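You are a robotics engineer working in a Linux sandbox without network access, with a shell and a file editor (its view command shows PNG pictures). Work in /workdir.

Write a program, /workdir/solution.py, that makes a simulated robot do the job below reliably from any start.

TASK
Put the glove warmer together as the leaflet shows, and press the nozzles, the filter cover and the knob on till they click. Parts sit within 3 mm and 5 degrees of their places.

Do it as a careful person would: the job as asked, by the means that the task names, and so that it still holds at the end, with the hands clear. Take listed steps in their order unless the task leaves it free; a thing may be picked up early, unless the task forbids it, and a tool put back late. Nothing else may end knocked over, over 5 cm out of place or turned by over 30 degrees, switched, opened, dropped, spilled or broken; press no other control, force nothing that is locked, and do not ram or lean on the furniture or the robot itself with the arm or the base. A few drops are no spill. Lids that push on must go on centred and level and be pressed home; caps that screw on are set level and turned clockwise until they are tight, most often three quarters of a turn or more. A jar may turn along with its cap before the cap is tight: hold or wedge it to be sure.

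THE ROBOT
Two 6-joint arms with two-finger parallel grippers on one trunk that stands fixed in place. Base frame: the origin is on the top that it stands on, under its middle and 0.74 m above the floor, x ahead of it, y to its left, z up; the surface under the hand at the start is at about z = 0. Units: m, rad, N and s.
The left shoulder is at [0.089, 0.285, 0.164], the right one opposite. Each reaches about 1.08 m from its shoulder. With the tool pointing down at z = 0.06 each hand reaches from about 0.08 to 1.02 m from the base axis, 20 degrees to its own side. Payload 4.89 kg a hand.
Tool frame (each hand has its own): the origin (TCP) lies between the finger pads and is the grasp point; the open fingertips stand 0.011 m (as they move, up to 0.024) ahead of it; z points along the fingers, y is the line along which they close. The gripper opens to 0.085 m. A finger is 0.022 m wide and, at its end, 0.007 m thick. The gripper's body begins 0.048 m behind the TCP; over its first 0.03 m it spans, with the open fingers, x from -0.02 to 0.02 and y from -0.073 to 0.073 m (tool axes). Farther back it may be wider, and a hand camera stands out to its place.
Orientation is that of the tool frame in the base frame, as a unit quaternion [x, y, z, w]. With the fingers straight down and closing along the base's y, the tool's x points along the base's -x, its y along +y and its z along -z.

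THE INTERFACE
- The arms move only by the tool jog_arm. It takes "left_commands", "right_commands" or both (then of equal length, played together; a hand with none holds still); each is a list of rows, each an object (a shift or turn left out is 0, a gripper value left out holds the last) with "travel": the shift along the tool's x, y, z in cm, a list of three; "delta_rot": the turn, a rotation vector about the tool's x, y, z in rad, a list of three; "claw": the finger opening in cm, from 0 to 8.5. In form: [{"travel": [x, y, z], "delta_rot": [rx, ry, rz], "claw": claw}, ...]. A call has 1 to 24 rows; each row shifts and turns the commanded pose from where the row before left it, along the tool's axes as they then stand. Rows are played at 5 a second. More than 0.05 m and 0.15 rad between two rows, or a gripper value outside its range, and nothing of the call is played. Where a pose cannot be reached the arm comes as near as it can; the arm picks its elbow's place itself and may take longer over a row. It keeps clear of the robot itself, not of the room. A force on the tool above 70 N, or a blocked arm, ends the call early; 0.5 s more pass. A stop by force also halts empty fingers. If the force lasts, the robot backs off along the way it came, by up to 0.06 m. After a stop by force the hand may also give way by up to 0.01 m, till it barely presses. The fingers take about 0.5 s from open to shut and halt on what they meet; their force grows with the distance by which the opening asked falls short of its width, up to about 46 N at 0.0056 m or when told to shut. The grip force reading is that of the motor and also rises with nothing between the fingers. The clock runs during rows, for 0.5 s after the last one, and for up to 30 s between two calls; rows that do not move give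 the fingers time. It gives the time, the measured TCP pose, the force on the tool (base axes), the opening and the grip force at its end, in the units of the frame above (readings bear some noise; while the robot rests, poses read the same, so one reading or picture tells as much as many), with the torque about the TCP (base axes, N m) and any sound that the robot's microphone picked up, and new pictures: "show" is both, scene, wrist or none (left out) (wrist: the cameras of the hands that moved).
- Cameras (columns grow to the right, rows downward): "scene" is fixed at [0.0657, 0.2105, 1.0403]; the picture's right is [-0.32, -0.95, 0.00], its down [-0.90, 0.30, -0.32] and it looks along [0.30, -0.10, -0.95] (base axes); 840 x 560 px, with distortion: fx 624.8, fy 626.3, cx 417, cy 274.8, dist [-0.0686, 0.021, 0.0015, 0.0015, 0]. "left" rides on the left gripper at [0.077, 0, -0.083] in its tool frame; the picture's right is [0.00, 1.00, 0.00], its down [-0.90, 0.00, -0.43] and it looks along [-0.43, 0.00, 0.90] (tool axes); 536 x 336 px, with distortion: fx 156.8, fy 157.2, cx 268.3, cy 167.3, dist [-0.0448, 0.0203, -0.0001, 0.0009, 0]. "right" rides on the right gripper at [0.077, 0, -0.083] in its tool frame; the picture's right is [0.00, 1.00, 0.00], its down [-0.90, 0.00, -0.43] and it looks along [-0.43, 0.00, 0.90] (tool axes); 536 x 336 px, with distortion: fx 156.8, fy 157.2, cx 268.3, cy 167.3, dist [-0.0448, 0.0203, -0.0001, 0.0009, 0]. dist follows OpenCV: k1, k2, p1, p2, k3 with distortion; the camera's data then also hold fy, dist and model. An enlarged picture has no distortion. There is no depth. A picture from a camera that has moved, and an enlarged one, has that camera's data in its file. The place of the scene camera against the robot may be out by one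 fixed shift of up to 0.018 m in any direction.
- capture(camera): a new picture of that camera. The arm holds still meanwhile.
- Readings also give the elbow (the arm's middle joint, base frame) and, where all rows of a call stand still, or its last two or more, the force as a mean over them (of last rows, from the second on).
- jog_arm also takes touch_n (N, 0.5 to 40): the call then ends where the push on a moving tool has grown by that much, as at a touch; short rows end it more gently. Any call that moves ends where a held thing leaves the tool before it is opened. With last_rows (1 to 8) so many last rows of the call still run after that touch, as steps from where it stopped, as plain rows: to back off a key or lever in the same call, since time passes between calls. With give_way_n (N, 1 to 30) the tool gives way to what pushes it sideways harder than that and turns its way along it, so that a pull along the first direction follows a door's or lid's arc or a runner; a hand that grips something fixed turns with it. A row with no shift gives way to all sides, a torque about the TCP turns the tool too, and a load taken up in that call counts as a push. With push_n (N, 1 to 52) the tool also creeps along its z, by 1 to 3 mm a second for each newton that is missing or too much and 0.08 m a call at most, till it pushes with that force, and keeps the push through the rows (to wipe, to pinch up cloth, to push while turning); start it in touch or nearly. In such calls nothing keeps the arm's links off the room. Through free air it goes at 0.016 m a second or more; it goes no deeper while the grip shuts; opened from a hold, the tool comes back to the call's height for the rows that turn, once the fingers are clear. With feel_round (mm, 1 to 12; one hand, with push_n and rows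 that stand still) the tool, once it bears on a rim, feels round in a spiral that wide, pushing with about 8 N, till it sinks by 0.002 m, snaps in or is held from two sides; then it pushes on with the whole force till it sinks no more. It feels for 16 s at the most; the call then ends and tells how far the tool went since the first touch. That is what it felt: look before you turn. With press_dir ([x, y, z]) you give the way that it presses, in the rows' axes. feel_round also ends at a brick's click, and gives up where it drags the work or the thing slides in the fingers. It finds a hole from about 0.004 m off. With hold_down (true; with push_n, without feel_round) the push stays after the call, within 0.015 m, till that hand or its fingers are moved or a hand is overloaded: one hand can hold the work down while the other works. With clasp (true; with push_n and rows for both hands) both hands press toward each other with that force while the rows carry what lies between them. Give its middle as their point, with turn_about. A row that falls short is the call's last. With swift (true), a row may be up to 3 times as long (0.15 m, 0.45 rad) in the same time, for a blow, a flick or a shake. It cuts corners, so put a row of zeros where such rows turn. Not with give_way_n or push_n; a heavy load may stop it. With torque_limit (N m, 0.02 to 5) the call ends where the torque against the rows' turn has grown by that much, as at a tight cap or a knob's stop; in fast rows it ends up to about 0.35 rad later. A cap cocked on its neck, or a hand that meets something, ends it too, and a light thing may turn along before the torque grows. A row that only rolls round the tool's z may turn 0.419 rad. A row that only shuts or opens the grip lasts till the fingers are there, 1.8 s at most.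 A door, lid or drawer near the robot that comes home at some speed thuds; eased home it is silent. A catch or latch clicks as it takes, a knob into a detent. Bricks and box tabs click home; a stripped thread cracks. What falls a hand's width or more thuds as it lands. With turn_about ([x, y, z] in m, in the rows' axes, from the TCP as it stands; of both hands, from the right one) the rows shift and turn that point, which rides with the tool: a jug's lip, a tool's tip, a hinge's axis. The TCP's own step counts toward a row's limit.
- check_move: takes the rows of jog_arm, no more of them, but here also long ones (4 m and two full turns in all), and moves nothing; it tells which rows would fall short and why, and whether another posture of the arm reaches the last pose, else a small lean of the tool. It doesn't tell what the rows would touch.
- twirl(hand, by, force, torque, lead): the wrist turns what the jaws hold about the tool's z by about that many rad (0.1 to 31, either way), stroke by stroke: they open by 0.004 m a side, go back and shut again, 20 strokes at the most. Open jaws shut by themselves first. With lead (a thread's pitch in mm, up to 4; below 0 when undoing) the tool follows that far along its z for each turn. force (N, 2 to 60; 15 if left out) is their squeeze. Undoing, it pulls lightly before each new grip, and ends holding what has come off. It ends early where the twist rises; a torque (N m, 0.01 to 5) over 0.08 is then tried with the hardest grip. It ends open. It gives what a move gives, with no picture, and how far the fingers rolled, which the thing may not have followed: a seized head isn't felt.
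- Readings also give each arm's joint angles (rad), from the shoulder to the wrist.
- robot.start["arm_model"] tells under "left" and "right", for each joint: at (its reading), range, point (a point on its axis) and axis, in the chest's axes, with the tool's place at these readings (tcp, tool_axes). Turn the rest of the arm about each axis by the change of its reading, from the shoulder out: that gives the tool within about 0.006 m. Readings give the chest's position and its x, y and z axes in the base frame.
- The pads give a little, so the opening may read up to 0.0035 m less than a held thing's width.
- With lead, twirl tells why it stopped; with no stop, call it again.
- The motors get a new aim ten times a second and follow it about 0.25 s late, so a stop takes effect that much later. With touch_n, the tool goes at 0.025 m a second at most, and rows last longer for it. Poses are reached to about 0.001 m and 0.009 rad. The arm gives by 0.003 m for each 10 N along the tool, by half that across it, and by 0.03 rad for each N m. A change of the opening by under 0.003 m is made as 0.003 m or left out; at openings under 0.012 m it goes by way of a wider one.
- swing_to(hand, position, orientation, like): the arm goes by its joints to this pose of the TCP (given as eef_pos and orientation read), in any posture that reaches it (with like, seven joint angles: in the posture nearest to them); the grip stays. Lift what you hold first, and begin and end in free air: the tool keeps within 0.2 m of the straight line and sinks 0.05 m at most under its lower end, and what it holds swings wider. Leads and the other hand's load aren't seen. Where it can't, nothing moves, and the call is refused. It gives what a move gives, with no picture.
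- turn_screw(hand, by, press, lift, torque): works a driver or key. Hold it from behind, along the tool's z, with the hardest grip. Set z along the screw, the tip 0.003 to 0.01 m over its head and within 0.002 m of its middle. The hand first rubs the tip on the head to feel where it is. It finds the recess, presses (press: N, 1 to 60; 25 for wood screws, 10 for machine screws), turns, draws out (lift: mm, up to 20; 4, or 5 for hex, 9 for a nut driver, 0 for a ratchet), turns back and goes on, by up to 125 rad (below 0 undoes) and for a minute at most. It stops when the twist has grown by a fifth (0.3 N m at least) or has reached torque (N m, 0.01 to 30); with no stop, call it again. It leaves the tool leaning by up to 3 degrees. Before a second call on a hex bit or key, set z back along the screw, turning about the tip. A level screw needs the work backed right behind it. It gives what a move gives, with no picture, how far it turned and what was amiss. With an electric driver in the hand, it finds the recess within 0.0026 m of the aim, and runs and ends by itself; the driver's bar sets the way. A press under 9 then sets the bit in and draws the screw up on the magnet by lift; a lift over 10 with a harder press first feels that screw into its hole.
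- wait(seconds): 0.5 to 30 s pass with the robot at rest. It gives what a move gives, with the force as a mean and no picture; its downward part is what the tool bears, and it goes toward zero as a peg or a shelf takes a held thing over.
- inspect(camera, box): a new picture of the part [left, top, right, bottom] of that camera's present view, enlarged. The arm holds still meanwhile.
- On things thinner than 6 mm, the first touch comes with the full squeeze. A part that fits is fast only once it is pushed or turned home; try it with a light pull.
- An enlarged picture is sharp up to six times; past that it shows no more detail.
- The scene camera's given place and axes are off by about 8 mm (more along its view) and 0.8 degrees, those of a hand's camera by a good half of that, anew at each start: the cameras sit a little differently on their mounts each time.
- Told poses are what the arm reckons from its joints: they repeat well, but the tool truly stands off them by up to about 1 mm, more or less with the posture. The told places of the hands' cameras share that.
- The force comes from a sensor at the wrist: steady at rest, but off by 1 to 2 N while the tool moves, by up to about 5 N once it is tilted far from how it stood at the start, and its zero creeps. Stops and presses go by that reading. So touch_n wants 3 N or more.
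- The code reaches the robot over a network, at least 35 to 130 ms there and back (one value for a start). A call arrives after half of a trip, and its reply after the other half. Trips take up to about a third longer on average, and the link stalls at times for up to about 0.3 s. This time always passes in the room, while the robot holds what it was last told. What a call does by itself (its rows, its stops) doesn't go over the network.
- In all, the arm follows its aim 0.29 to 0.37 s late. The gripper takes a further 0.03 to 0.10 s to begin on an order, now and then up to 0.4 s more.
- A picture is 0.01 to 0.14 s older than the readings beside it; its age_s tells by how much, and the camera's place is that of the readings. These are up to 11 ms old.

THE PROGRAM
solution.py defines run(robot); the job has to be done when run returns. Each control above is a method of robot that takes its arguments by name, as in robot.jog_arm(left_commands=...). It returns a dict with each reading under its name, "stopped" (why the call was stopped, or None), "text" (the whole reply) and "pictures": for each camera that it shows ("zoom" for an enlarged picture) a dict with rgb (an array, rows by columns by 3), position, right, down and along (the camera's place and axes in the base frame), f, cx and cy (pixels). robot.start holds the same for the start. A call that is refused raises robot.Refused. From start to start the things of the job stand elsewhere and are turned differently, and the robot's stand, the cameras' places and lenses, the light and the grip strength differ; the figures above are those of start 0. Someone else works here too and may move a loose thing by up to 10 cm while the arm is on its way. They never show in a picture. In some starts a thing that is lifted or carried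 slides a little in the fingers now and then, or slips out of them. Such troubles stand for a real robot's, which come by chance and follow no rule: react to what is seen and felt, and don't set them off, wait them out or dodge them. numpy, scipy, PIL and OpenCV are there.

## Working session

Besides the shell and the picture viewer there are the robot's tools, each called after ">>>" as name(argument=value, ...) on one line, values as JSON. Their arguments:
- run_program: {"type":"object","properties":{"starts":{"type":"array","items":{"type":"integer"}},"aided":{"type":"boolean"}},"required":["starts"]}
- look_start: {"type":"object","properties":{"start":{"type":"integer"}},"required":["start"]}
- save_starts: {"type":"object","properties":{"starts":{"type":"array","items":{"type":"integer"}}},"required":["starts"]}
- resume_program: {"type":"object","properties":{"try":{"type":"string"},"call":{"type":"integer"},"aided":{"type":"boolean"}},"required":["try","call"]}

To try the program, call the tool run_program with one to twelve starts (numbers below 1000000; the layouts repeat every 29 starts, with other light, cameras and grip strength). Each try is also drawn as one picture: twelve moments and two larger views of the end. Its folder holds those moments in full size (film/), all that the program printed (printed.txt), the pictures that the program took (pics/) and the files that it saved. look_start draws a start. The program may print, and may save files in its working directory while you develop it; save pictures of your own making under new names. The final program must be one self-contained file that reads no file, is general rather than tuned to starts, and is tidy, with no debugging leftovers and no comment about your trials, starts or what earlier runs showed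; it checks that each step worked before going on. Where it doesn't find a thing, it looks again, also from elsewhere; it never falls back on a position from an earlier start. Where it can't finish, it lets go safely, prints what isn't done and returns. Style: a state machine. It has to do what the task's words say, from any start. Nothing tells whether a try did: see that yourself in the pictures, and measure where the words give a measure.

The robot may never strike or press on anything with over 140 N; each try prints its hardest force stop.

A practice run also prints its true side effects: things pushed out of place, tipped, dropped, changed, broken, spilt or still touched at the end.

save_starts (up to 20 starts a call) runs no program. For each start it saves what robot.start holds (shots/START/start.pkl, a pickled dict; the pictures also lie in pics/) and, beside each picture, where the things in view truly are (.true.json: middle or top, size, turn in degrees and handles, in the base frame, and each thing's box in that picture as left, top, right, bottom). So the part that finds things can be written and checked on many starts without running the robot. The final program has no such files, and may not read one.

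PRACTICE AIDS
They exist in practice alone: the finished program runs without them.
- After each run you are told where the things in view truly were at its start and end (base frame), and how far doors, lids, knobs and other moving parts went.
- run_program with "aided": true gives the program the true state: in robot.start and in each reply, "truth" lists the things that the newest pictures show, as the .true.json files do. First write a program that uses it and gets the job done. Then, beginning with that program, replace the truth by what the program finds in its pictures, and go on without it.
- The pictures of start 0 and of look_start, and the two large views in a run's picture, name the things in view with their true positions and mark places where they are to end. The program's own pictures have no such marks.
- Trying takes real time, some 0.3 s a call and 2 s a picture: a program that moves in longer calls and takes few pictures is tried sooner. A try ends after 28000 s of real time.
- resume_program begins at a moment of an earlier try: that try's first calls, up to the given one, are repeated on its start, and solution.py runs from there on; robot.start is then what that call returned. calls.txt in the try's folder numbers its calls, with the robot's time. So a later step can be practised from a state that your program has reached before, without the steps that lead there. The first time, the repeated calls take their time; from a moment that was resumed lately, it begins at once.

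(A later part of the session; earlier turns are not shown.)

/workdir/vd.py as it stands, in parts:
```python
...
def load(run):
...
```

```bash
cd /workdir && cat src/p7_job.py
```

```text
# ---------------------------------------------------------------------------------------------
# The job
# ---------------------------------------------------------------------------------------------
# Views of the table from above all that stands on it: (x, y) looked at, heading and lean in degrees.
OVERVIEW = {"right": (((0.3, -0.24), 230, 0), ((0.3, -0.08), 260, 0), ((0.3, 0.08), 270, 0), ((0.3, 0.26), 240, 20)),
            "left": (((0.3, 0.46), 180, 30), ((0.28, 0.44), 90, 10))}
SECOND_LOOK = {"right": (((0.42, -0.3), 300, 0), ((0.2, -0.2), 160, 0), ((0.4, -0.05), 200, 10), ((0.3, 0.1), 160, 10)),
               "left": (((0.42, 0.5), 290, 0), ((0.25, 0.52), 200, 0), ((0.4, 0.28), 160, 10), ((0.24, 0.25), 180, 0))}
WIDE, CLOSE = box_corners((-0.22, 0.26), (-0.16, 0.2), (0, 0.06)), box_corners((-0.08, 0.08), (-0.08, 0.08), (0, 0.08))
# Views of the base that tell how a camera is mounted: x on the base, distance, heading and lean.
MOUNTING_VIEWS = ((0, 0.27, 180, 10), (0.06, 0.17, 200, 0), (0.05, 0.19, 100, 45), (-0.03, 0.18, 20, 10), (-0.02, 0.2, 280, 40))
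OVER_LEAFLET, OVER_TUBES, OVER_BASE = 0.28, 0.17, 0.08
TOUCH, FIRM_TOUCH, PUSH, PRESS_IN_GRIP, PRESS_ON_TOP = 4, 7, 14, 35, 60  # N
NUDGES = np.vstack([np.zeros(3), 0.0016 * circle(6)])  # where to feel for a place that has been missed
MOST_MISHAPS, MOST_PRESSES = 4, 3
PATIENCE, TROUBLE_TOLL = 200, 5  # the states that one step may take, and how many a trouble counts for


class State(Enum):
    WAKE = auto()
    SURVEY = auto()
    CALIBRATE = auto()
    TAKE_STOCK = auto()
    PLAN = auto()
    MAKE_ROOM = auto()
    SEARCH = auto()
    APPROACH = auto()
    GRASP = auto()
    CARRY = auto()
    ALIGN = auto()
    INSERT = auto()
    SET_DOWN = auto()
    PRESS = auto()
    RELEASE = auto()
    VERIFY = auto()
    PRESS_TOP = auto()
    INSPECT = auto()
    RECOVER = auto()
    DIVERT = auto()
    LET_GO = auto()
    FINISH = auto()
    DONE = auto()


class Job:
    """The state machine: each state is a method that does its share and returns the next state."""

    def __init__(self, robot):
        self.refusal, self.arms, self.world = robot.Refused, Arms(robot), World()
        self.eyes, self.planner = Eyes(self.arms, self.world), Planner(self.world)
        self.overview, self.move = [], None
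        self.held = None  # the frame of the part in the tool frame, while it is held
        self.goal = None  # the tool pose that seats it
        self.calibrated = self.base_lost = False
        self.lost_near = None  # where something was last seen before it went missing
        self.sought_in_vain = None  # the kinds that the last search didn't find
        self.effort = Counter()  # the states spent on each step
        self.searches = 0
        self.mishaps = 0  # troubles since the part in hand was picked up
        self.presses = 0  # presses on its top since it was put in

    def run(self):
        state = State.WAKE
        while state is not State.DONE:
            self.effort[self.next_step()] += 1
            if self.effort[self.next_step()] > PATIENCE:
                state = State.FINISH
            try:
                state = getattr(self, state.name.lower())()
            except (Trouble, self.refusal) as trouble:
                print(f"{state.name.lower()}: {trouble}")
                self.effort[self.next_step()] += TROUBLE_TOLL
                self.mishaps += 1
                state = State.DONE if state is State.FINISH else State.RECOVER

    # Helpers -----------------------------------------------------------------------------------
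    def is_done(self, step):
        part = self.world.part_at(step)
        return part is not None and (part.clicked or not step.clicks)

    def next_step(self):
        return next((step for step in STEPS if not self.is_done(step)), None)

    def forget(self, part, dropped=False):
        self.world.parts.remove(part)
        self.lost_near = part.middle
        if not dropped:
            self.world.lost.append(part)

    def grip_of(self, hand, opening):
        holding = self.held is not None and hand == self.move.hand
        return grip_on(self.move.part.kind, self.held) if holding else Grip(opening)

    def space(self, hand, floor=0.0):
        return Space(hand, self.world.obstacles(self.carried()), self.arms.joints(OTHER[hand]), floor)

    def rise(self, hand, height):
        """Lifts a hand straight up by that much, or as far as it has room."""
        tools = np.array([lifted(self.arms.tool(hand), by) for by in np.linspace(0, height, 12)])
        free = self.space(hand).room_at(tools, self.grip_of(hand, self.arms.opening(hand)))[1]
        clear = np.cumprod(free > max(min(free[0], 0) - 0.003, -0.5)).sum()
        if clear > 1:
            self.arms.line(hand, tools[clear - 1], 0.02)

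    def go(self, hand, goal, opening=FULL_OPENING, floor=0.0):
        """Takes a hand to a posture by a clear way; empty fingers end at the given opening."""
        arms = self.arms
        grip = self.grip_of(hand, min(opening, arms.opening(hand)))
        if grip.load is None and opening < arms.opening(hand) - 0.003:
            arms.set_opening(hand, opening)
        if np.abs(goal - arms.joints(hand)).max() > 0.01:
            if floor > lowest_point(arms.tool(hand), grip):
                self.rise(hand, floor - lowest_point(arms.tool(hand), grip) + 0.01)
                floor = min(floor, lowest_point(arms.tool(hand), grip))
            way = self.space(hand, floor).route(arms.joints(hand), goal, grip)
            if way is None:
                self.planner.shunned[hand].append(goal)
                raise NoWay("there is no clear way")
            stopped = arms.travel(hand, way)
            if stopped or np.abs(goal - arms.joints(hand)).max() > 0.1:
                self.planner.shunned[hand].append(goal)
                raise Trouble(stopped or "the arm fell short")
        if grip.load is None and opening > arms.opening(hand) + 0.003:
            arms.set_opening(hand, opening)

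    def reach(self, tool, opening=FULL_OPENING):
        self.park(OTHER[self.move.hand])
        self.go(self.move.hand, backward(self.move.hand, tool)[0][0], opening)

    def park(self, hand, floor=0.0):
        self.go(hand, PARK[hand], floor=floor)

    def views_of(self, hand, target, distance, heading, lean, regions, floor):
        """A view of each region from one viewpoint; none if there is no room for it."""
        posture = self.planner.viewpoint(hand, self.grip_of(hand, FULL_OPENING), target, distance, heading, lean, floor)
        if posture is None:
            return []
        self.park(OTHER[hand], floor)
        try:
            self.go(hand, posture, floor=floor)
        except NoWay:
            return []
        return [self.eyes.look(hand, points) for points in regions]

    def table_views(self, hand, viewpoints, distance, floor, regions=(WIDE,)):
        return [view for (x, y), heading, lean in viewpoints for view in self.views_of(
            hand, vec(x, y, 0), distance, heading, lean, [points + (x, y, 0) for points in regions], floor)]

    def check_base(self, view):
        if self.eyes.base_is_gone(view):
            self.base_lost, self.lost_near = not self.eyes.follow_base([view]), self.world.base[:3, 3]
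            raise Trouble("the base has been moved")

    def review(self, view):
        """Checks that all in a view is still where it was."""
        self.check_base(view)
        gone = [part for part in self.world.parts
                if not part.clicked and part not in self.carried() and self.eyes.is_gone(view, part)]
        for part in gone:
            self.forget(part)
        if gone:
            self.eyes.find_parts([view], fallen=True)
            raise Trouble(f"the {gone[0].kind.name} has been moved")

    def shun(self, hand):
        """Makes the planner avoid the posture that a hand is in."""
        self.planner.shunned[hand].append(self.arms.joints(hand))

    def carried(self):
        return [] if self.held is None else [self.move.part]

    def is_holding(self):
        return self.held is not None and self.arms.opening(self.move.hand) > 2 * self.move.part.kind.radius - 0.008

    def follow_part(self):
        """Checks that the held part is still between the fingers, and notes where it is now."""
        if not self.is_holding():
            raise Trouble(f"the {self.move.part.kind.name} isn't between the fingers")
        self.move.part.frame = self.arms.tool(self.move.hand) @ self.held

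    def lower(self, goal, above):
        """Lowers the held part toward a goal till it touches; returns how far over it the tool ends."""
        arms, (_, hand, part, step, _, _) = self.arms, self.move
        if not arms.line(hand, lifted(goal, above), 0.005, rest=2, touch_n=FIRM_TOUCH):
            arms.settle(hand, lifted(goal, above))
        for force in (TOUCH, FIRM_TOUCH, PUSH):
            touched = arms.line(hand, lifted(goal, -0.006), 0.002, rest=0, touch_n=force)
            self.follow_part()
            if not touched:
                raise Trouble(f"the {part.kind.name} meets nothing")
            height = (arms.tool(hand) - goal)[2, 3]
            on_rim = height > step.mouth - step.seat - 0.003  # a push there could wedge it
            if height < step.proud or on_rim and force == FIRM_TOUCH:
                break
        return height

    def touch_top(self, part, stroke):
        """Sets the shut fingers of a hand on top of a part; returns the tool pose that was expected for it."""
        arms = self.arms
        choice = self.planner.fingertips_on(part, stroke, {hand: arms.joints(hand) for hand in HANDS})
        if choice is None:
            raise Trouble(f"there is no room over the {part.kind.name}")
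        hand, tool = choice
        self.move = Move(0, hand, part, part.step, None, None)
        self.reach(lifted(tool, 0.04), 0)
        arms.clicked = False
        arms.line(hand, lifted(tool, 0.015), 0.005, rest=2, touch_n=FIRM_TOUCH)
        arms.line(hand, lifted(tool, -0.006), 0.002, rest=0, touch_n=TOUCH)
        return tool

    def press_down(self, hand, most, deepest):
        """Presses down, step by step, till it clicks or the force or the depth is reached."""
        arms = self.arms
        start, at_rest = arms.tool(hand), arms.force(hand)
        for _ in range(40):
            push, moved = arms.force(hand) - at_rest, (arms.tool(hand) - start)[:3, 3]
            if arms.clicked or push[2] > most or -moved[2] > deepest:
                break
            sideways = np.clip(0.00005 * push - 0.7 * moved, -0.001, 0.001) * (1, 1, 0)
            aim = shifted(arms.aim[hand], sideways - 0.002 * EZ)
            if arms.follow(hand, [aim] * 2):
                break
            arms.aim[hand] = aim
        return arms.clicked

    # States ------------------------------------------------------------------------------------
    def wake(self):
        for hand in HANDS:
            self.arms.line(hand, lifted(self.arms.aim[hand], max(0.42 - self.arms.aim[hand][2, 3], 0)))
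        for hand in HANDS:
            if np.abs(backward(hand, self.arms.tool(hand))[0][0] - self.arms.joints(hand))[:5].max() > 0.3:
                self.arms.swing(hand, PARK[hand])
        return State.SURVEY

    def survey(self):
        world, self.overview = self.world, []
        for viewpoints in (OVERVIEW["right"], SECOND_LOOK["right"]):
            self.overview += self.table_views("right", viewpoints, 0.42, OVER_LEAFLET)
            world.parts, world.cups = [], []
            world.base, world.leaflet = self.eyes.find_base(self.overview, CAMERA_SLACK), self.eyes.find_leaflet(self.overview)
            if world.base is not None and world.leaflet is not None:
                self.eyes.find_parts(self.overview)
                if not set(TUBES) & set(world.missing()):
                    break
        if world.base is None or world.leaflet is None:
            raise Trouble("the base or the leaflet isn't in sight")
        return State.CALIBRATE

    def calibrate(self):
        world = self.world
        floor = OVER_TUBES if set(TUBES) & set(world.missing()) else OVER_BASE
        for hand, slack in (("right", (0.005, 0.03)), ("left", (0.001, 0.003))):
            camera = self.eyes.cameras[hand]
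            corners = apply(world.base, box_corners((-0.14, 0.14), (-0.065, 0.065), (DECK, SOCKET_TOP)))
            views = [view for x, distance, heading, lean in MOUNTING_VIEWS for view in self.views_of(
                hand, apply(world.base, vec(x, 0, DECK)), distance + floor - OVER_BASE, heading, lean, [corners], floor)]
            before = camera.correction
            result = self.eyes.fit_base(views, world.base, (0, 0), slack, 0.016, CAMERA_SLACK) if len(views) > 2 else None
            if result is None or result.support < 0.78:
                camera.correction = before
                raise Trouble("the views of the base don't agree")
            world.move_base(result.frame)
        return State.TAKE_STOCK

    def take_stock(self):
        views = self.overview + self.table_views("left", OVERVIEW["left"], 0.38, OVER_TUBES)
        self.world.parts, self.world.cups, self.calibrated = [], [], True
        self.eyes.find_parts(views)
        return State.PLAN

    def plan(self):
        step, missing = self.next_step(), self.world.missing()
        if step is None:
            return State.INSPECT
        if self.base_lost or missing and missing != self.sought_in_vain:
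            return State.SEARCH
        if self.held is not None:
            return State.CARRY if self.move.step in (step, None) and self.mishaps < MOST_MISHAPS else State.DIVERT
        if self.world.part_at(step):
            return State.PRESS_TOP
        if not self.world.loose(step.kind):
            return State.SEARCH
        self.move = self.planner.move_for(step)
        return State.APPROACH if self.move else State.MAKE_ROOM

    def make_room(self):
        """With no grip to be had, the part is sought anew; if it turns up in the same place, it is dragged."""
        part = self.world.loose(self.next_step().kind)[-1]
        confirmed = self.lost_near is not None and norm(part.middle - self.lost_near) < 0.01
        self.lost_near = None
        self.world.lost.clear()
        if confirmed and not (part.kind in TUBES and part.upright):
            stroke = self.planner.way_out(part)
            self.touch_top(part, stroke)
            hand = self.move.hand
            self.arms.line(hand, shifted(self.arms.tool(hand), stroke - 0.0015 * EZ), 0.005, touch_n=PUSH)
            self.rise(hand, 0.04)
        self.forget(part, dropped=True)
        return State.SEARCH

    def search(self):
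        """Looks for what is lost, first near where it was, then all over the table; each time from other sides."""
        world, veer = self.world, 50 * self.searches
        self.searches += 1
        hands = sorted(HANDS, key=lambda hand: (not self.move or hand != self.move.hand) == (self.held is None))
        floor = OVER_LEAFLET if self.base_lost else OVER_TUBES
        rounds = [(hand, viewpoints[hand], (WIDE,)) for viewpoints in (SECOND_LOOK, OVERVIEW) for hand in hands]
        if self.lost_near is not None:
            rounds.insert(0, (hands[0], [(self.lost_near[:2], heading, 10) for heading in (180, 280)], (WIDE, CLOSE)))
        for hand, viewpoints, regions in rounds:
            viewpoints = [(spot, heading + veer, lean) for spot, heading, lean in viewpoints]
            views = self.table_views(hand, viewpoints, floor + 0.16, floor, regions)
            if views and self.base_lost:
                self.base_lost = not self.eyes.follow_base(views)
            if views and not self.base_lost:
                self.eyes.find_parts(views, fallen=self.lost_near is not None)
                if not world.missing():
                    return State.PLAN
        self.sought_in_vain = world.missing()
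        self.eyes.ruled_out.clear()
        raise Trouble(f"the {'base' if self.base_lost else world.missing()[0].name} isn't in sight")

    def approach(self):
        hand, part = self.move.hand, self.move.part
        self.reach(clear_above(part.frame @ self.move.pick, part), 2 * part.kind.radius + PICK_PLAY)
        self.review(self.eyes.look(hand))
        planned = part.foot
        for _ in range(12):
            was, result = part.foot, self.eyes.locate(hand, part)
            if not convincing(result, support=-1):
                self.shun(hand)
                raise Trouble(f"the {part.kind.name} can't be seen from here")
            if not convincing(result):
                self.forget(part)
                self.eyes.ruled_out.append(part)
                raise Trouble(f"the {part.kind.name} isn't where it was")
            if norm(part.foot - was) < 0.003:
                return State.GRASP if norm(part.foot - planned) < 0.008 else State.PLAN
        raise Trouble(f"the {part.kind.name} doesn't lie still")

    def grasp(self):
        arms, hand, part = self.arms, self.move.hand, self.move.part
        tool = part.frame @ self.move.pick
        above = clear_above(tool, part)
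        arms.line(hand, above)
        stopped = arms.line(hand, tool, 0.005, touch_n=FIRM_TOUCH)
        if stopped and norm((arms.tool(hand) - tool)[:3, 3]) > 0.004:
            self.shun(hand)
            raise Trouble(f"something is in the fingers' way to the {part.kind.name}")
        arms.settle(hand, tool)
        arms.set_opening(hand, 0)
        if abs(arms.opening(hand) - 2 * part.kind.radius) > 0.005:
            arms.set_opening(hand, min(max(2 * part.kind.radius + PICK_PLAY, arms.opening(hand) + PUT_PLAY), FULL_OPENING))
            raise Trouble(f"the fingers haven't taken the {part.kind.name}")
        self.held, self.mishaps = inverse(arms.tool(hand)) @ part.frame, 0
        self.held[1, 3] -= apply(self.held, self.move.pick[2, 3] * EZ)[1]  # the pads centre it
        if arms.line(hand, above, 0.012):
            raise Trouble(f"the {part.kind.name} didn't come along")
        return State.CARRY

    def carry(self):
        self.follow_part()
        move = self.move
        put = self.planner.put_for(move, self.held, self.arms.joints(move.hand))
        if put is None:
            raise Trouble(f"there is no room to put the {move.part.kind.name} down")
        self.reach(lookout(put, move.step))
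        return State.ALIGN

    def align(self):
        _, hand, part, step, place, _ = self.move
        self.arms.rest()
        self.follow_part()
        if step:
            place = self.eyes.locate_place(hand, step)
            if place is None:
                self.review(self.eyes.look(hand))
                self.shun(hand)
                raise Trouble(f"the place of the {part.kind.name} can't be made out")
        if not self.eyes.locate_held(hand, part) and step:
            self.shun(hand)
            raise Trouble(f"the {part.kind.name} can't be made out between the fingers")
        self.held = inverse(self.arms.tool(hand)) @ part.frame
        axes = swing_between(part.axis, place[:3, 2]) @ part.frame[:3, :3]
        if part.kind is TRAY:
            axes = turn(wrap(2 * (heading_of(place[:3, 0]) - heading_of(axes[:, 0]))) / 2 * EZ) @ axes
        self.goal = pose(place[:3, 3], axes) @ inverse(self.held)
        if np.any(np.greater(gap_between(lookout(self.goal, step), self.arms.tool(hand)), (0.015, 0.1))):
            return State.CARRY
        return State.INSERT if step else State.SET_DOWN

    def insert(self):
        _, hand, part, step, _, _ = self.move
        above, self.arms.clicked = step.mouth - step.seat + 0.004, False
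        self.arms.line(hand, lifted(self.goal, above + 0.016), rest=0)
        for nudge in NUDGES if self.mishaps else NUDGES[:1]:
            height = self.lower(shifted(self.goal, nudge), above)
            if height < step.proud:
                self.goal = shifted(self.goal, nudge)
                self.check_base(self.eyes.look(hand))
                return State.PRESS
            above = max(above, height + 0.003)
        raise Trouble(f"the {part.kind.name} doesn't go in")

    def set_down(self):
        arms, hand = self.arms, self.move.hand
        arms.line(hand, lifted(self.goal, 0.024), 0.005, rest=2, touch_n=FIRM_TOUCH)
        for force in (TOUCH, FIRM_TOUCH):
            arms.line(hand, lifted(self.goal, -0.015), 0.002, rest=0, touch_n=force)
            self.follow_part()
            if (arms.tool(hand) - self.goal)[2, 3] < 0.012:
                return State.RELEASE
        self.planner.taken_places.append(self.move.place)
        self.mishaps = max(self.mishaps, MOST_MISHAPS)
        raise Trouble(f"something is in the way of the {self.move.part.kind.name}")

    def press(self):
        _, hand, part, step, _, _ = self.move
        proud = (self.arms.tool(hand) - self.goal)[2, 3]
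        part.clicked = self.press_down(hand, PRESS_IN_GRIP if step.clicks else PUSH, max(proud, 0) + 0.003) and step.clicks
        self.arms.line(hand, self.arms.tool(hand), 0.003, rest=2)
        return State.RELEASE

    def release(self):
        _, hand, part, step, _, _ = self.move
        self.arms.set_opening(hand, 2 * part.kind.radius + PUT_PLAY)
        part.frame, part.step, self.held, self.presses = self.goal @ self.held, step, None, 0
        self.arms.line(hand, clear_above(self.goal, part), 0.02)
        return State.VERIFY

    def verify(self):
        _, hand, part, step, _, _ = self.move
        for _ in range(2):
            if convincing(self.eyes.locate(hand, part, 0.005)):
                if not step or norm((part.frame - self.world.place_of(step))[:2, 3]) < 0.005:
                    return State.PLAN
            self.rise(hand, 0.03)
        if part.clicked:
            part.frame = self.world.place_of(step)
            return State.PLAN
        self.forget(part)
        raise Trouble(f"the {part.kind.name} isn't where it was put")

    def press_top(self):
        arms, part = self.arms, self.world.part_at(self.next_step())
        self.presses += 1
        if self.presses > MOST_PRESSES:
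            part.step = None
            raise Trouble(f"the {part.kind.name} has to be put on anew")
        tool, hand = self.touch_top(part, np.zeros(3)), self.move.hand
        part.clicked = self.press_down(hand, PRESS_ON_TOP, (arms.tool(hand) - tool)[2, 3] + 0.005)
        arms.line(hand, lifted(tool, 0.04), 0.01)
        arms.set_opening(hand, 2 * part.kind.radius + PUT_PLAY)
        return State.VERIFY

    def inspect(self):
        for view in self.table_views(self.move.hand, [(self.world.base[:2, 3], 180, 10)], 0.38, OVER_BASE):
            self.review(view)
        return State.FINISH

    def recover(self):
        """Gets the hands clear, and notes if a part has slipped out of them."""
        self.arms.rest()
        if not self.calibrated:
            for hand in HANDS:
                self.park(hand, OVER_LEAFLET)
            return State.SURVEY
        if self.move is None:
            return State.PLAN
        hand, part = self.move.hand, self.move.part
        if self.held is not None and not self.is_holding():
            part.frame, self.held = self.arms.tool(hand) @ self.held, None
            self.forget(part, dropped=True)
        if lowest_point(self.arms.tool(hand), Grip(0)) < OVER_TUBES + 0.05:
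            self.rise(hand, 0.06)
        return State.PLAN

    def divert(self):
        """Chooses a place on the table for a part in hand that can't go where it should."""
        place = self.planner.place_aside(self.move, self.held, self.arms.joints(self.move.hand))
        if place is None or self.mishaps >= 2 * MOST_MISHAPS:
            return State.LET_GO
        self.move = self.move._replace(step=None, place=place)
        return State.CARRY

    def let_go(self):
        """Lowers the held part on to whatever is under it."""
        arms, hand, part = self.arms, self.move.hand, self.move.part
        above = arms.tool(hand)
        arms.line(hand, lifted(above, -0.01 - lowest_point(above, self.grip_of(hand, 0))), 0.005, touch_n=TOUCH)
        arms.set_opening(hand, 2 * part.kind.radius + PUT_PLAY)
        part.frame, self.held = arms.tool(hand) @ self.held, None
        self.forget(part, dropped=True)
        arms.line(hand, above, 0.02)
        return State.PLAN

    def finish(self):
        undone = [step.kind.name for step in STEPS if not self.is_done(step)]
        print(f"Not done: {', '.join(undone)}." if undone else "The glove warmer is put together.")
        if self.is_holding():
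            self.let_go()
        for hand in HANDS:
            self.park(hand, OVER_BASE)
        return State.DONE


def run(robot):
    Job(robot).run()
```

```bash
cd /workdir && rm w/drop.json && ls runs | tail -12 && ls runs/027_start8 runs/027_start8/film && cat w/lg.sh && grep -n "knob" runs/027_start8/log.txt | head -60
```

```text
022_start52
023_start100
023_start101
024_start27
024_start34
024_start37
025_start1
025_start3
026_start1
026_start3
027_start2
027_start8
runs/027_start8:
calls.txt
film
film.png
log.pkl
log.txt
pics
printed.txt
snaps.pkl
solution.py

runs/027_start8/film:
00_0s.png
01_46s.png
02_85s.png
03_124s.png
04_175s.png
05_242s.png
06_334s.png
07_463s.png
08_635s.png
09_742s.png
10_867s.png
11_991s.png
#!/bin/bash
# short log from the first match on
sed -n "/$2/,\$p" /workdir/runs/$1/log.txt | grep -E 'DROP|^plan.*==|^[a-z_]+: |^make_room|^search|^set_down|^let_go|^press_top|>>.*(thud|stopped)|Error|Not done|together' | grep -v 'as much' | cut -c1-150 | sed -E 's/ cpu [0-9.]+//' | uniq | head -${3:-70}
51:plan [143-142] t=222.1 cpu 1.0 == timer knob right cost 1.6 lean 0 pick -110 at [ 0.529 -0.151  0.   ] 
53:    #150 timer knob sup 0.86 sight 1.00 moved -0.2 0.4 0.0 tilt 0.0 | err -1.1 -0.3 0.0 tilt 0
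55:    DROP timer knob at [ 0.477 -0.101  0.117]
60:plan [171-170] t=266.7 cpu 1.2 == timer knob right cost 1.8 lean 0 pick -170 at [ 0.516 -0.19   0.   ] 
62:    #176 timer knob sup 0.92 sight 1.00 moved 0.3 1.9 0.0 tilt 0.0 | err 0.4 -0.3 0.0 tilt 180
65:    #186 timer knob sup 0.96 sight 0.64 moved 0.1 0.6 0.0 tilt 0.2 | err -0.3 0.5 0.3 tilt 180
66:insert: the timer knob doesn't go in
70:    #198 timer knob sup 0.96 sight 0.65 moved 0.2 -0.2 0.1 tilt 0.3 | err -0.2 0.4 0.2 tilt 180
71:insert: the timer knob doesn't go in
75:    #228 timer knob sup 0.96 sight 0.64 moved 0.0 0.4 0.1 tilt 0.3 | err 0.2 0.7 -0.4 tilt 180
76:insert: the timer knob doesn't go in
80:    #267 timer knob sup 0.96 sight 0.64 moved -0.3 -0.5 0.0 tilt 0.3 | err -0.4 0.2 -0.4 tilt 180
81:insert: the timer knob doesn't go in
85:    #301 timer knob sup 0.88 sight 0.64 moved 0.3 0.2 0.1 tilt 0.3 | err 0.3 0.5 -0.1 tilt 180
86:    #301 timer knob sup 0.89 sight 0.64 moved 0.0 0.1 0.5 tilt 0.3 | err 0.1 0.3 0.4 tilt 180
87:    #301 timer knob sup 0.91 sight 0.62 moved -0.0 0.1 0.7 tilt 2.7 | err 0.1 0.2 0.6 tilt 180
88:    #301 timer knob sup 0.89 sight 0.64 moved -0.0 0.1 0.6 tilt 2.0 | err 0.1 0.2 0.5 tilt 180
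89:    #301 timer knob sup 0.91 sight 0.62 moved -0.1 0.1 0.6 tilt 2.1 | err 0.0 0.2 0.5 tilt 180
90:    #301 timer knob sup 0.10 sight 1.00 moved 4.1 0.4 -30.3 tilt 0.3 | err 3.2 3.3 -30.4 tilt 180
91:    #301 timer knob sup 0.89 sight 0.64 moved 0.0 0.1 0.5 tilt 1.1 | err 0.1 0.3 0.4 tilt 180
93:    #307 timer knob sup 0.77 sight 1.00 moved -0.2 -0.9 0.0 tilt 0.0 | err -0.2 0.1 0.0 tilt 180
94:plan [308-307] t=456.3 cpu 1.0 == timer knob left cost 1.6 lean 0 pick 120 at [0.42  0.059 0.   ] 
96:    #315 timer knob sup 0.83 sight 1.00 moved 1.3 -1.2 0.0 tilt 0.0 | err 1.1 -1.1 0.0 tilt 180
99:    #326 timer knob sup 0.93 sight 0.65 moved -0.3 1.1 0.0 tilt 0.2 | err 1.4 -1.4 0.3 tilt 180
100:insert: the timer knob doesn't go in
104:    #338 timer knob sup 0.97 sight 0.65 moved -0.1 -0.5 0.0 tilt 0.1 | err 1.0 -1.2 -0.5 tilt 180
105:insert: the timer knob doesn't go in
109:    #369 timer knob sup 0.94 sight 0.65 moved -0.2 0.1 -0.0 tilt 0.2 | err 1.1 -0.9 0.0 tilt 180
110:insert: the timer knob doesn't go in
114:    #400 timer knob sup 0.94 sight 0.65 moved 0.2 0.1 0.1 tilt 0.2 | err 0.6 -1.6 -0.2 tilt 180
115:insert: the timer knob doesn't go in
119:    #433 timer knob sup 0.89 sight 0.65 moved 0.5 -0.1 0.1 tilt 0.4 | err 1.1 -1.2 -0.2 tilt 180
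120:    #433 timer knob sup 0.87 sight 0.64 moved 0.1 -0.1 0.7 tilt 1.0 | err 0.9 -0.9 0.4 tilt 180
121:    #433 timer knob sup 0.88 sight 0.64 moved 0.2 -0.1 0.7 tilt 2.7 | err 1.0 -1.0 0.4 tilt 180
122:    #433 timer knob sup 0.87 sight 0.64 moved 0.2 -0.1 0.7 tilt 2.3 | err 1.0 -0.9 0.4 tilt 180
123:    #433 timer knob sup 0.87 sight 0.64 moved 0.1 -0.1 0.6 tilt 2.2 | err 1.0 -0.9 0.4 tilt 180
124:    #433 timer knob sup 0.09 sight 1.00 moved 2.8 -0.2 -22.8 tilt 1.2 | err 2.0 -3.3 -23.1 tilt 180
125:    #433 timer knob sup 0.87 sight 0.64 moved 0.2 -0.1 0.7 tilt 2.3 | err 1.0 -0.9 0.4 tilt 180
127:    #439 timer knob sup 0.83 sight 1.00 moved -0.0 0.2 0.0 tilt 0.0 | err 1.0 -0.8 0.0 tilt 180
128:plan [440-439] t=639.5 cpu 1.1 == timer knob left cost 1.6 lean 0 pick 120 at [0.42 0.06 0.  ] 
130:    #445 timer knob sup 0.83 sight 1.00 moved -0.2 0.1 0.0 tilt 0.0 | err 0.8 -0.8 0.0 tilt 180
133:    #455 timer knob sup 0.97 sight 0.65 moved -0.3 0.9 0.0 tilt 0.2 | err 0.4 -1.2 -0.3 tilt 180
134:insert: the timer knob doesn't go in
138:    #467 timer knob sup 0.95 sight 0.64 moved -0.3 -0.0 -0.0 tilt 0.4 | err 1.3 -0.7 0.6 tilt 180
139:insert: the timer knob doesn't go in
143:    #499 timer knob sup 0.99 sight 0.64 moved 0.2 -0.2 0.1 tilt 0.2 | err 0.8 -1.7 -0.1 tilt 180
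144:insert: the timer knob doesn't go in
148:    #535 timer knob sup 0.95 sight 0.65 moved 0.3 0.2 0.1 tilt 0.4 | err 1.0 -1.1 -0.6 tilt 180
149:insert: the timer knob doesn't go in
153:    #568 timer knob sup 0.88 sight 0.64 moved 0.4 -0.3 0.1 tilt 0.3 | err 1.8 -1.7 -0.2 tilt 180
154:    #568 timer knob sup 0.87 sight 0.64 moved 0.1 -0.3 0.6 tilt 0.9 | err 1.7 -1.4 0.3 tilt 180
155:    #568 timer knob sup 0.87 sight 0.65 moved 0.2 -0.3 0.5 tilt 2.8 | err 1.7 -1.5 0.3 tilt 180
156:    #568 timer knob sup 0.87 sight 0.64 moved 0.2 -0.3 0.5 tilt 2.3 | err 1.7 -1.5 0.3 tilt 180
157:    #568 timer knob sup 0.87 sight 0.65 moved 0.3 -0.2 0.5 tilt 2.0 | err 1.8 -1.6 0.2 tilt 180
158:    #568 timer knob sup 0.09 sight 0.89 moved 3.7 -0.4 -11.9 tilt 3.5 | err 3.4 -4.5 -12.1 tilt 180
159:    #568 timer knob sup 0.87 sight 0.64 moved 0.2 -0.3 0.6 tilt 2.2 | err 1.7 -1.5 0.3 tilt 180
161:    #574 timer knob sup 0.83 sight 1.00 moved 0.0 -0.3 0.0 tilt 0.0 | err 1.0 -1.3 0.0 tilt 180
162:plan [575-574] t=818.5 cpu 1.1 == timer knob left cost 1.6 lean 0 pick 120 at [0.42 0.06 0.  ] 
164:    #580 timer knob sup 0.80 sight 1.00 moved 0.0 -0.0 0.0 tilt 0.0 | err 1.0 -1.3 0.0 tilt 180
167:    #590 timer knob sup 0.97 sight 0.65 moved -0.1 1.0 0.0 tilt 0.1 | err 1.0 -1.2 0.0 tilt 180
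```

```bash
cd /workdir && cat sn.py | head -40; cat > w/b1.py <<'E'
import sys,pickle,numpy as np,cv2
def zoom(run,i):
    log=pickle.load(open(f'/workdir/runs/{run}/log.pkl','rb'))
    return [log[k][2]['pictures']['zoom']['rgb'] for k in i]
ims=[]
for a in sys.argv[1:]:
    run,ks=a.split(':'); ims+=zoom(run,[int(k) for k in ks.split(',')])
ims=[cv2.resize(i,(520,326)) for i in ims]
while len(ims)%3: ims.append(ims[0]*0)
cv2.imwrite('/workdir/w/a.png',np.vstack([np.hstack(ims[k:k+3]) for k in range(0,len(ims),3)])[...,::-1])
E
python3 w/b1.py 027_start8:150,176,186,307,315,326; grep -E "^    #[0-9]+ (air filter|filter cover|drip tray)" runs/024_start27/log.txt | head -20
```

```text
"""Rebuilds eyes/world/view from the snapshots of a run, for offline vision tests."""
from devrun import *
from dv import draw
import glob,types
BYNAME={s.kind.name:s.kind for s in STEPS}
class Run:
    def __init__(s,name):
        s.dir=glob.glob(f'/workdir/runs/{name}')[0]; s.name=s.dir.split('/')[-1]; s.log=pickle.load(open(s.dir+'/log.pkl','rb')); s.snaps=pickle.load(open(s.dir+'/snaps.pkl','rb'))
    def at(s,call):
        sn=next(x for x in s.snaps if x['call']==call); rb=types.SimpleNamespace(start=s.log[0][2]); arms=Arms(rb); w=World(sn['base'],sn['leaflet'],list(sn['cups']),[Part(BYNAME[k],f.copy(),None if i is None else STEPS[i],c) for k,f,i,c in sn['parts']])
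        e=Eyes(arms,w); h=sn['hand']; e.cameras[h].correction=sn['corr']; e.cameras[h].table=sn['table']; arms.readings=s.log[call-1][2]
        v=View(e.cameras[h],s.log[call][2]['pictures']['zoom'],arms.opening(h),[x for a in HANDS for x in arm_solids(a,arms.joints(a))]); v.truth=s.log[call][2].get('truth') or []
        e.look=lambda *a:v
        return types.SimpleNamespace(eyes=e,world=w,view=v,hand=h,part=None if sn['part'] is None else w.parts[sn['part']],step=None if sn['step'] is None else STEPS[sn['step']],held=sn['held'],call=call,arms=arms)
    def calls(s,caller): return [x['call'] for x in s.snaps if caller in x['caller']]
def truth_of(x,part):
    T=[t for t in x.view.truth if t['name'] in part.kind.name]
    return min(T,key=lambda t:norm(t['centre']-part.middle)) if T else None
def sheet(ims,cols=3,w=600,out='/workdir/w/o.png'):
    ims=[cv2.resize(i,(w,int(w*336/536))) for i in ims]
    while len(ims)%cols: ims.append(0*ims[0])
    cv2.imwrite(out,np.vstack([np.hstack(ims[i:i+cols]) for i in range(0,len(ims),cols)]))
def label(im,t): cv2.putText(im,t,(5,20),0,.6,(0,255,255),2); return im
    #15 drip tray sup 0.37 sight 1.00 moved -0.8 0.4 0.0 tilt 0.0 | err 4.2 -30.6 0.0 tilt 0
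    #57 drip tray sup 0.38 sight 1.00 moved -0.7 1.3 0.0 tilt 0.0 | err 4.3 -29.7 0.0 tilt 0
    #84 air filter sup 1.00 sight 1.00 moved 0.3 0.3 0.0 tilt 0.0 | err 0.9 -0.5 0.0 tilt 0
    #95 air filter sup 0.96 sight 0.75 moved -0.6 0.7 -0.1 tilt 0.1 | err 1.4 0.2 0.1 tilt 0
    #95 air filter sup 0.93 sight 0.76 moved -0.6 0.7 -0.4 tilt 0.1 | err 1.4 0.2 -0.2 tilt 0
    #95 air filter sup 0.93 sight 0.76 moved -0.4 0.7 -0.4 tilt 1.2 | err 1.3 0.0 -0.2 tilt 0
    #109 air filter sup 1.00 sight 1.00 moved 0.2 0.2 0.0 tilt 0.0 | err 0.5 0.0 0.0 tilt 0
    #116 filter cover sup 0.98 sight 1.00 moved 0.4 0.1 0.0 tilt 0.0 | err 0.7 0.0 0.0 tilt 0
    #126 filter cover sup 0.97 sight 0.89 moved 0.6 -0.5 -0.0 tilt 0.5 | err 0.5 -0.5 0.1 tilt 0
    #126 filter cover sup 0.97 sight 0.89 moved 0.7 -0.5 -0.2 tilt 1.0 | err 0.5 -0.4 -0.1 tilt 0
    #126 filter cover sup 0.97 sight 0.89 moved 0.7 -0.5 -0.2 tilt 1.0 | err 0.5 -0.4 -0.1 tilt 0
    #140 filter cover sup 1.00 sight 1.00 moved -0.5 0.6 0.0 tilt 0.0 | err 0.7 -0.6 0.0 tilt 0
    #199 drip tray sup 0.99 sight 1.00 moved 1.5 0.2 0.0 tilt 0.0 | err 1.0 -0.3 0.0 tilt 0
    #210 drip tray sup 1.00 sight 0.74 moved -0.0 0.5 -0.2 tilt 0.5 | err 0.9 -0.7 -0.7 tilt 0
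    #210 drip tray sup 1.00 sight 0.75 moved 0.0 0.5 -0.6 tilt 0.2 | err 0.9 -0.8 -1.1 tilt 0
    #210 drip tray sup 1.00 sight 0.75 moved 0.0 0.5 -0.6 tilt 0.2 | err 0.9 -0.8 -1.1 tilt 0
    #224 drip tray sup 1.00 sight 1.00 moved 0.7 -0.2 0.0 tilt 0.0 | err 0.2 0.2 0.0 tilt 0
```

View /workdir/w/a.png

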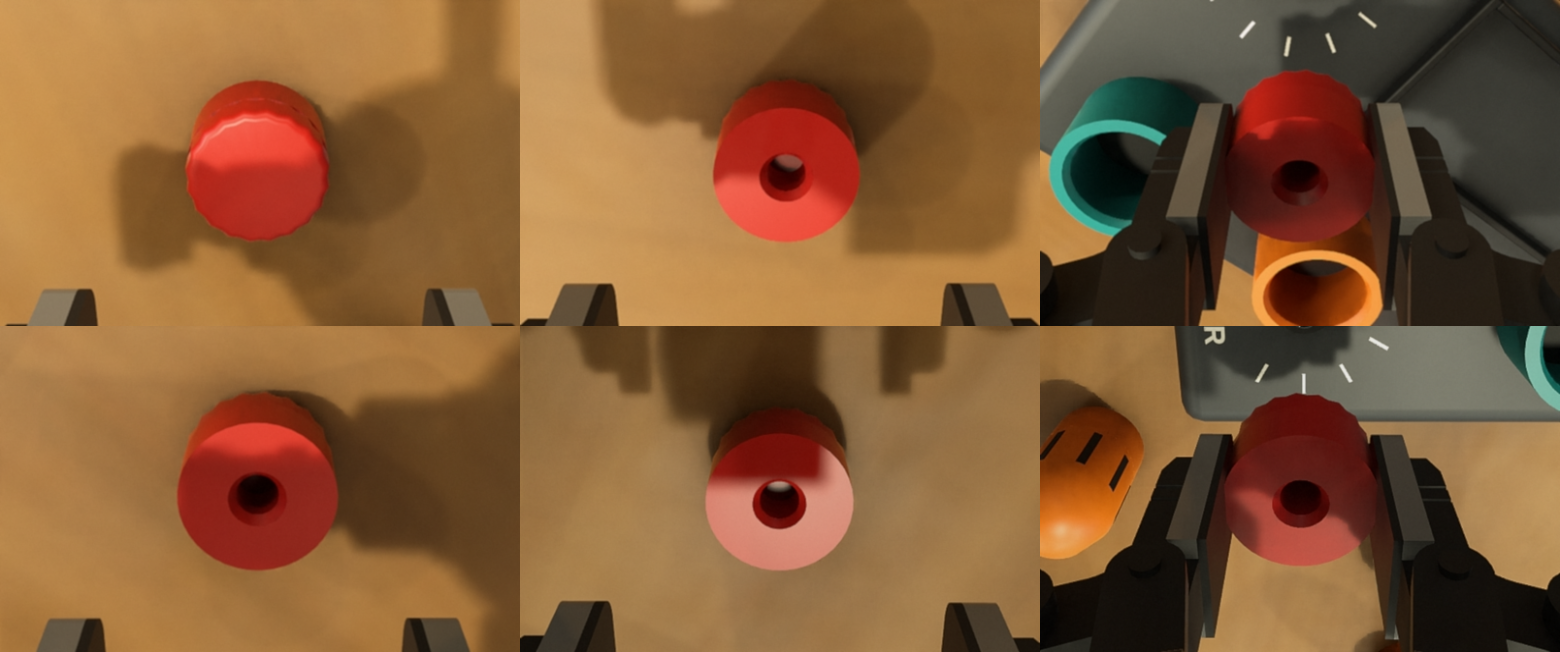

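```bash
cd /workdir && python3 w/b1.py 024_start27:84,95,116,126,199,210; grep -hE "tilt (180|17[0-9]|[89][0-9])" runs/0*/log.txt | awk '{print $2,$3,$NF}' | sort | uniq -c | sort -k2 | head -40; ls runs | wc -l
```

```text
     10 long tube 90
      2 orange nozzle 0
     28 orange nozzle 1
     93 orange nozzle 90
      2 short tube 109
     11 short tube 90
     22 teal nozzle 86
     44 timer knob 180
      8 timer knob 84
65
```

View /workdir/w/a.png

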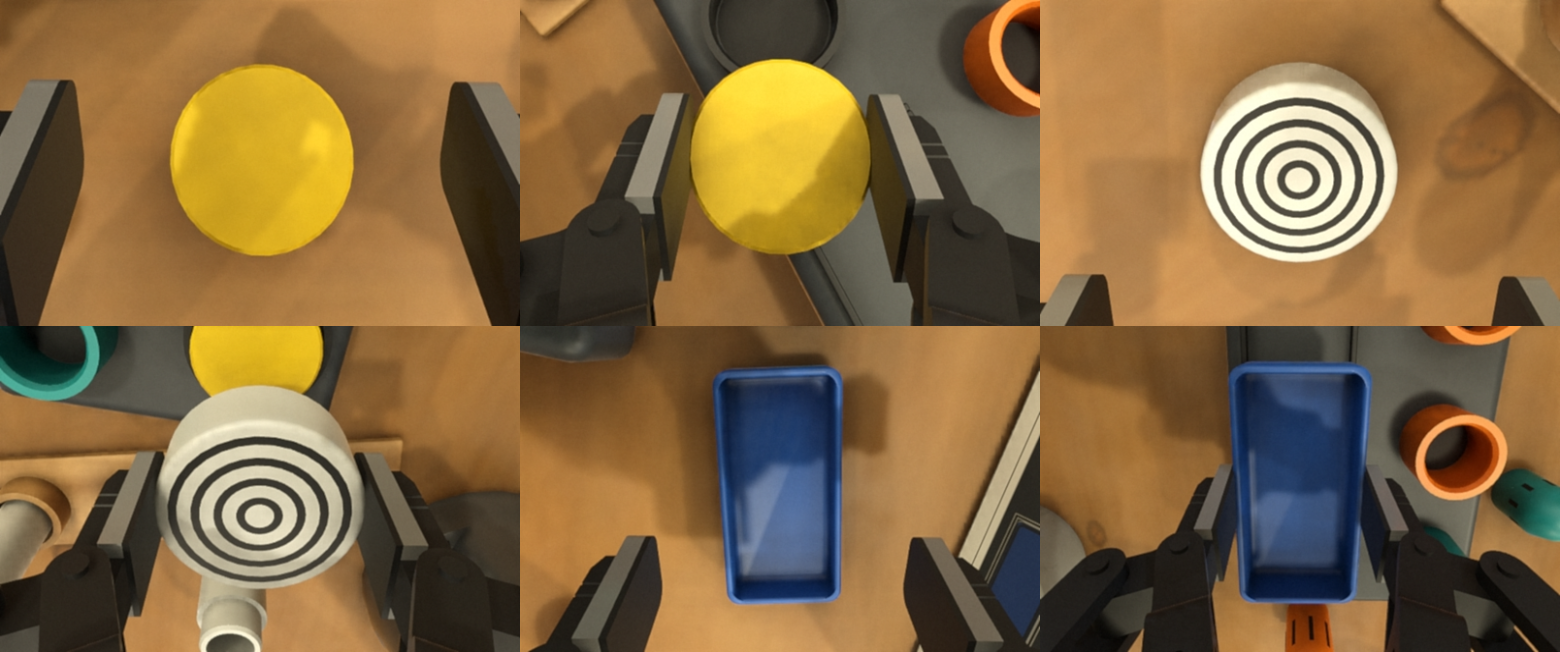

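```bash
cd /workdir && w/lg.sh 027_start2 'DROP short' 60; grep -l "timer knob.*tilt 84" runs/*/log.txt
```

```text
    DROP short tube at [0.231 0.377 0.149]
carry: dropped on purpose
search [479-484] t=771.8 
make_room [485-484] t=771.8 
search [485-490] t=808.0 
    DROP-DRAG [0.199 0.435 0.031] [-0.39  0.86 -0.33] [0.   0.05 0.  ]
make_room: there is no room over the short tube
plan [492-491] t=810.5 == short tube left cost 6.2 lean -90 pick -65 at [0.219 0.392 0.048] ASIDE
approach: the short tube can't be seen from here
make_room [502-501] t=829.5 
search [502-508] t=844.6 
plan [509-508] t=844.6 == short tube left cost 5.9 lean 60 pick -82 at [0.18  0.484 0.03 ] ASIDE
approach: there is no clear way
plan [512-511] t=884.5 == short tube left cost 6.6 lean -60 pick 98 at [0.18  0.484 0.03 ] ASIDE
approach: there is no clear way
plan [513-512] t=907.8 == short tube left cost 6.9 lean 60 pick -82 at [0.18  0.484 0.03 ] ASIDE
approach: there is no clear way
plan [514-513] t=930.3 == short tube left cost 7.6 lean -60 pick 98 at [0.18  0.484 0.03 ] ASIDE
approach: there is no clear way
plan [515-514] t=951.9 == short tube left cost 7.9 lean 60 pick -82 at [0.18  0.484 0.03 ] ASIDE
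approach: there is no clear way
plan [516-515] t=975.9 == short tube left cost 8.6 lean -60 pick 98 at [0.18  0.484 0.03 ] ASIDE
approach: there is no clear way
plan [517-516] t=1000.6 == short tube left cost 8.9 lean 60 pick -82 at [0.18  0.484 0.03 ] ASIDE
approach: there is no clear way
plan [518-517] t=1024.5 == short tube left cost 9.6 lean -60 pick 98 at [0.18  0.484 0.03 ] ASIDE
approach: there is no clear way
plan [519-518] t=1047.4 == short tube left cost 10.0 lean 60 pick -82 at [0.18  0.484 0.03 ] ASIDE
approach: there is no clear way
plan [520-519] t=1071.1 == short tube left cost 10.6 lean -60 pick 98 at [0.18  0.484 0.03 ] ASIDE
approach: there is no clear way
plan [521-520] t=1094.0 == short tube left cost 11.0 lean 60 pick -82 at [0.18  0.484 0.03 ] ASIDE
approach: there is no clear way
plan [522-521] t=1117.9 == short tube left cost 11.6 lean -60 pick 98 at [0.18  0.484 0.03 ] ASIDE
approach: there is no clear way
plan [523-522] t=1142.4 == short tube left cost 12.0 lean 60 pick -82 at [0.18  0.484 0.03 ] ASIDE
approach: there is no clear way
plan [524-523] t=1168.7 == short tube left cost 12.6 lean -60 pick 98 at [0.18  0.484 0.03 ] ASIDE
approach: there is no clear way
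plan [525-524] t=1194.0 == short tube left cost 13.0 lean 60 pick -82 at [0.18  0.484 0.03 ] ASIDE
approach: there is no clear way
plan [526-525] t=1220.8 == short tube left cost 13.6 lean -60 pick 98 at [0.18  0.484 0.03 ] ASIDE
approach: there is no clear way
plan [527-526] t=1245.9 == short tube left cost 14.0 lean 60 pick -82 at [0.18  0.484 0.03 ] ASIDE
approach: there is no clear way
plan [528-527] t=1270.5 == short tube left cost 14.6 lean -60 pick 98 at [0.18  0.484 0.03 ] ASIDE
approach: there is no clear way
plan [529-528] t=1293.0 == short tube left cost 15.1 lean 60 pick -82 at [0.18  0.484 0.03 ] ASIDE
approach: there is no clear way
plan [530-529] t=1316.9 == short tube left cost 15.6 lean -60 pick 98 at [0.18  0.484 0.03 ] ASIDE
approach: there is no clear way
plan [531-530] t=1340.3 == short tube left cost 16.1 lean 60 pick -82 at [0.18  0.484 0.03 ] ASIDE
approach: there is no clear way
Not done: short tube, orange nozzle, orange nozzle, teal nozzle, teal nozzle.
finish: there is no clear way
runs/027_start2/log.txt
```

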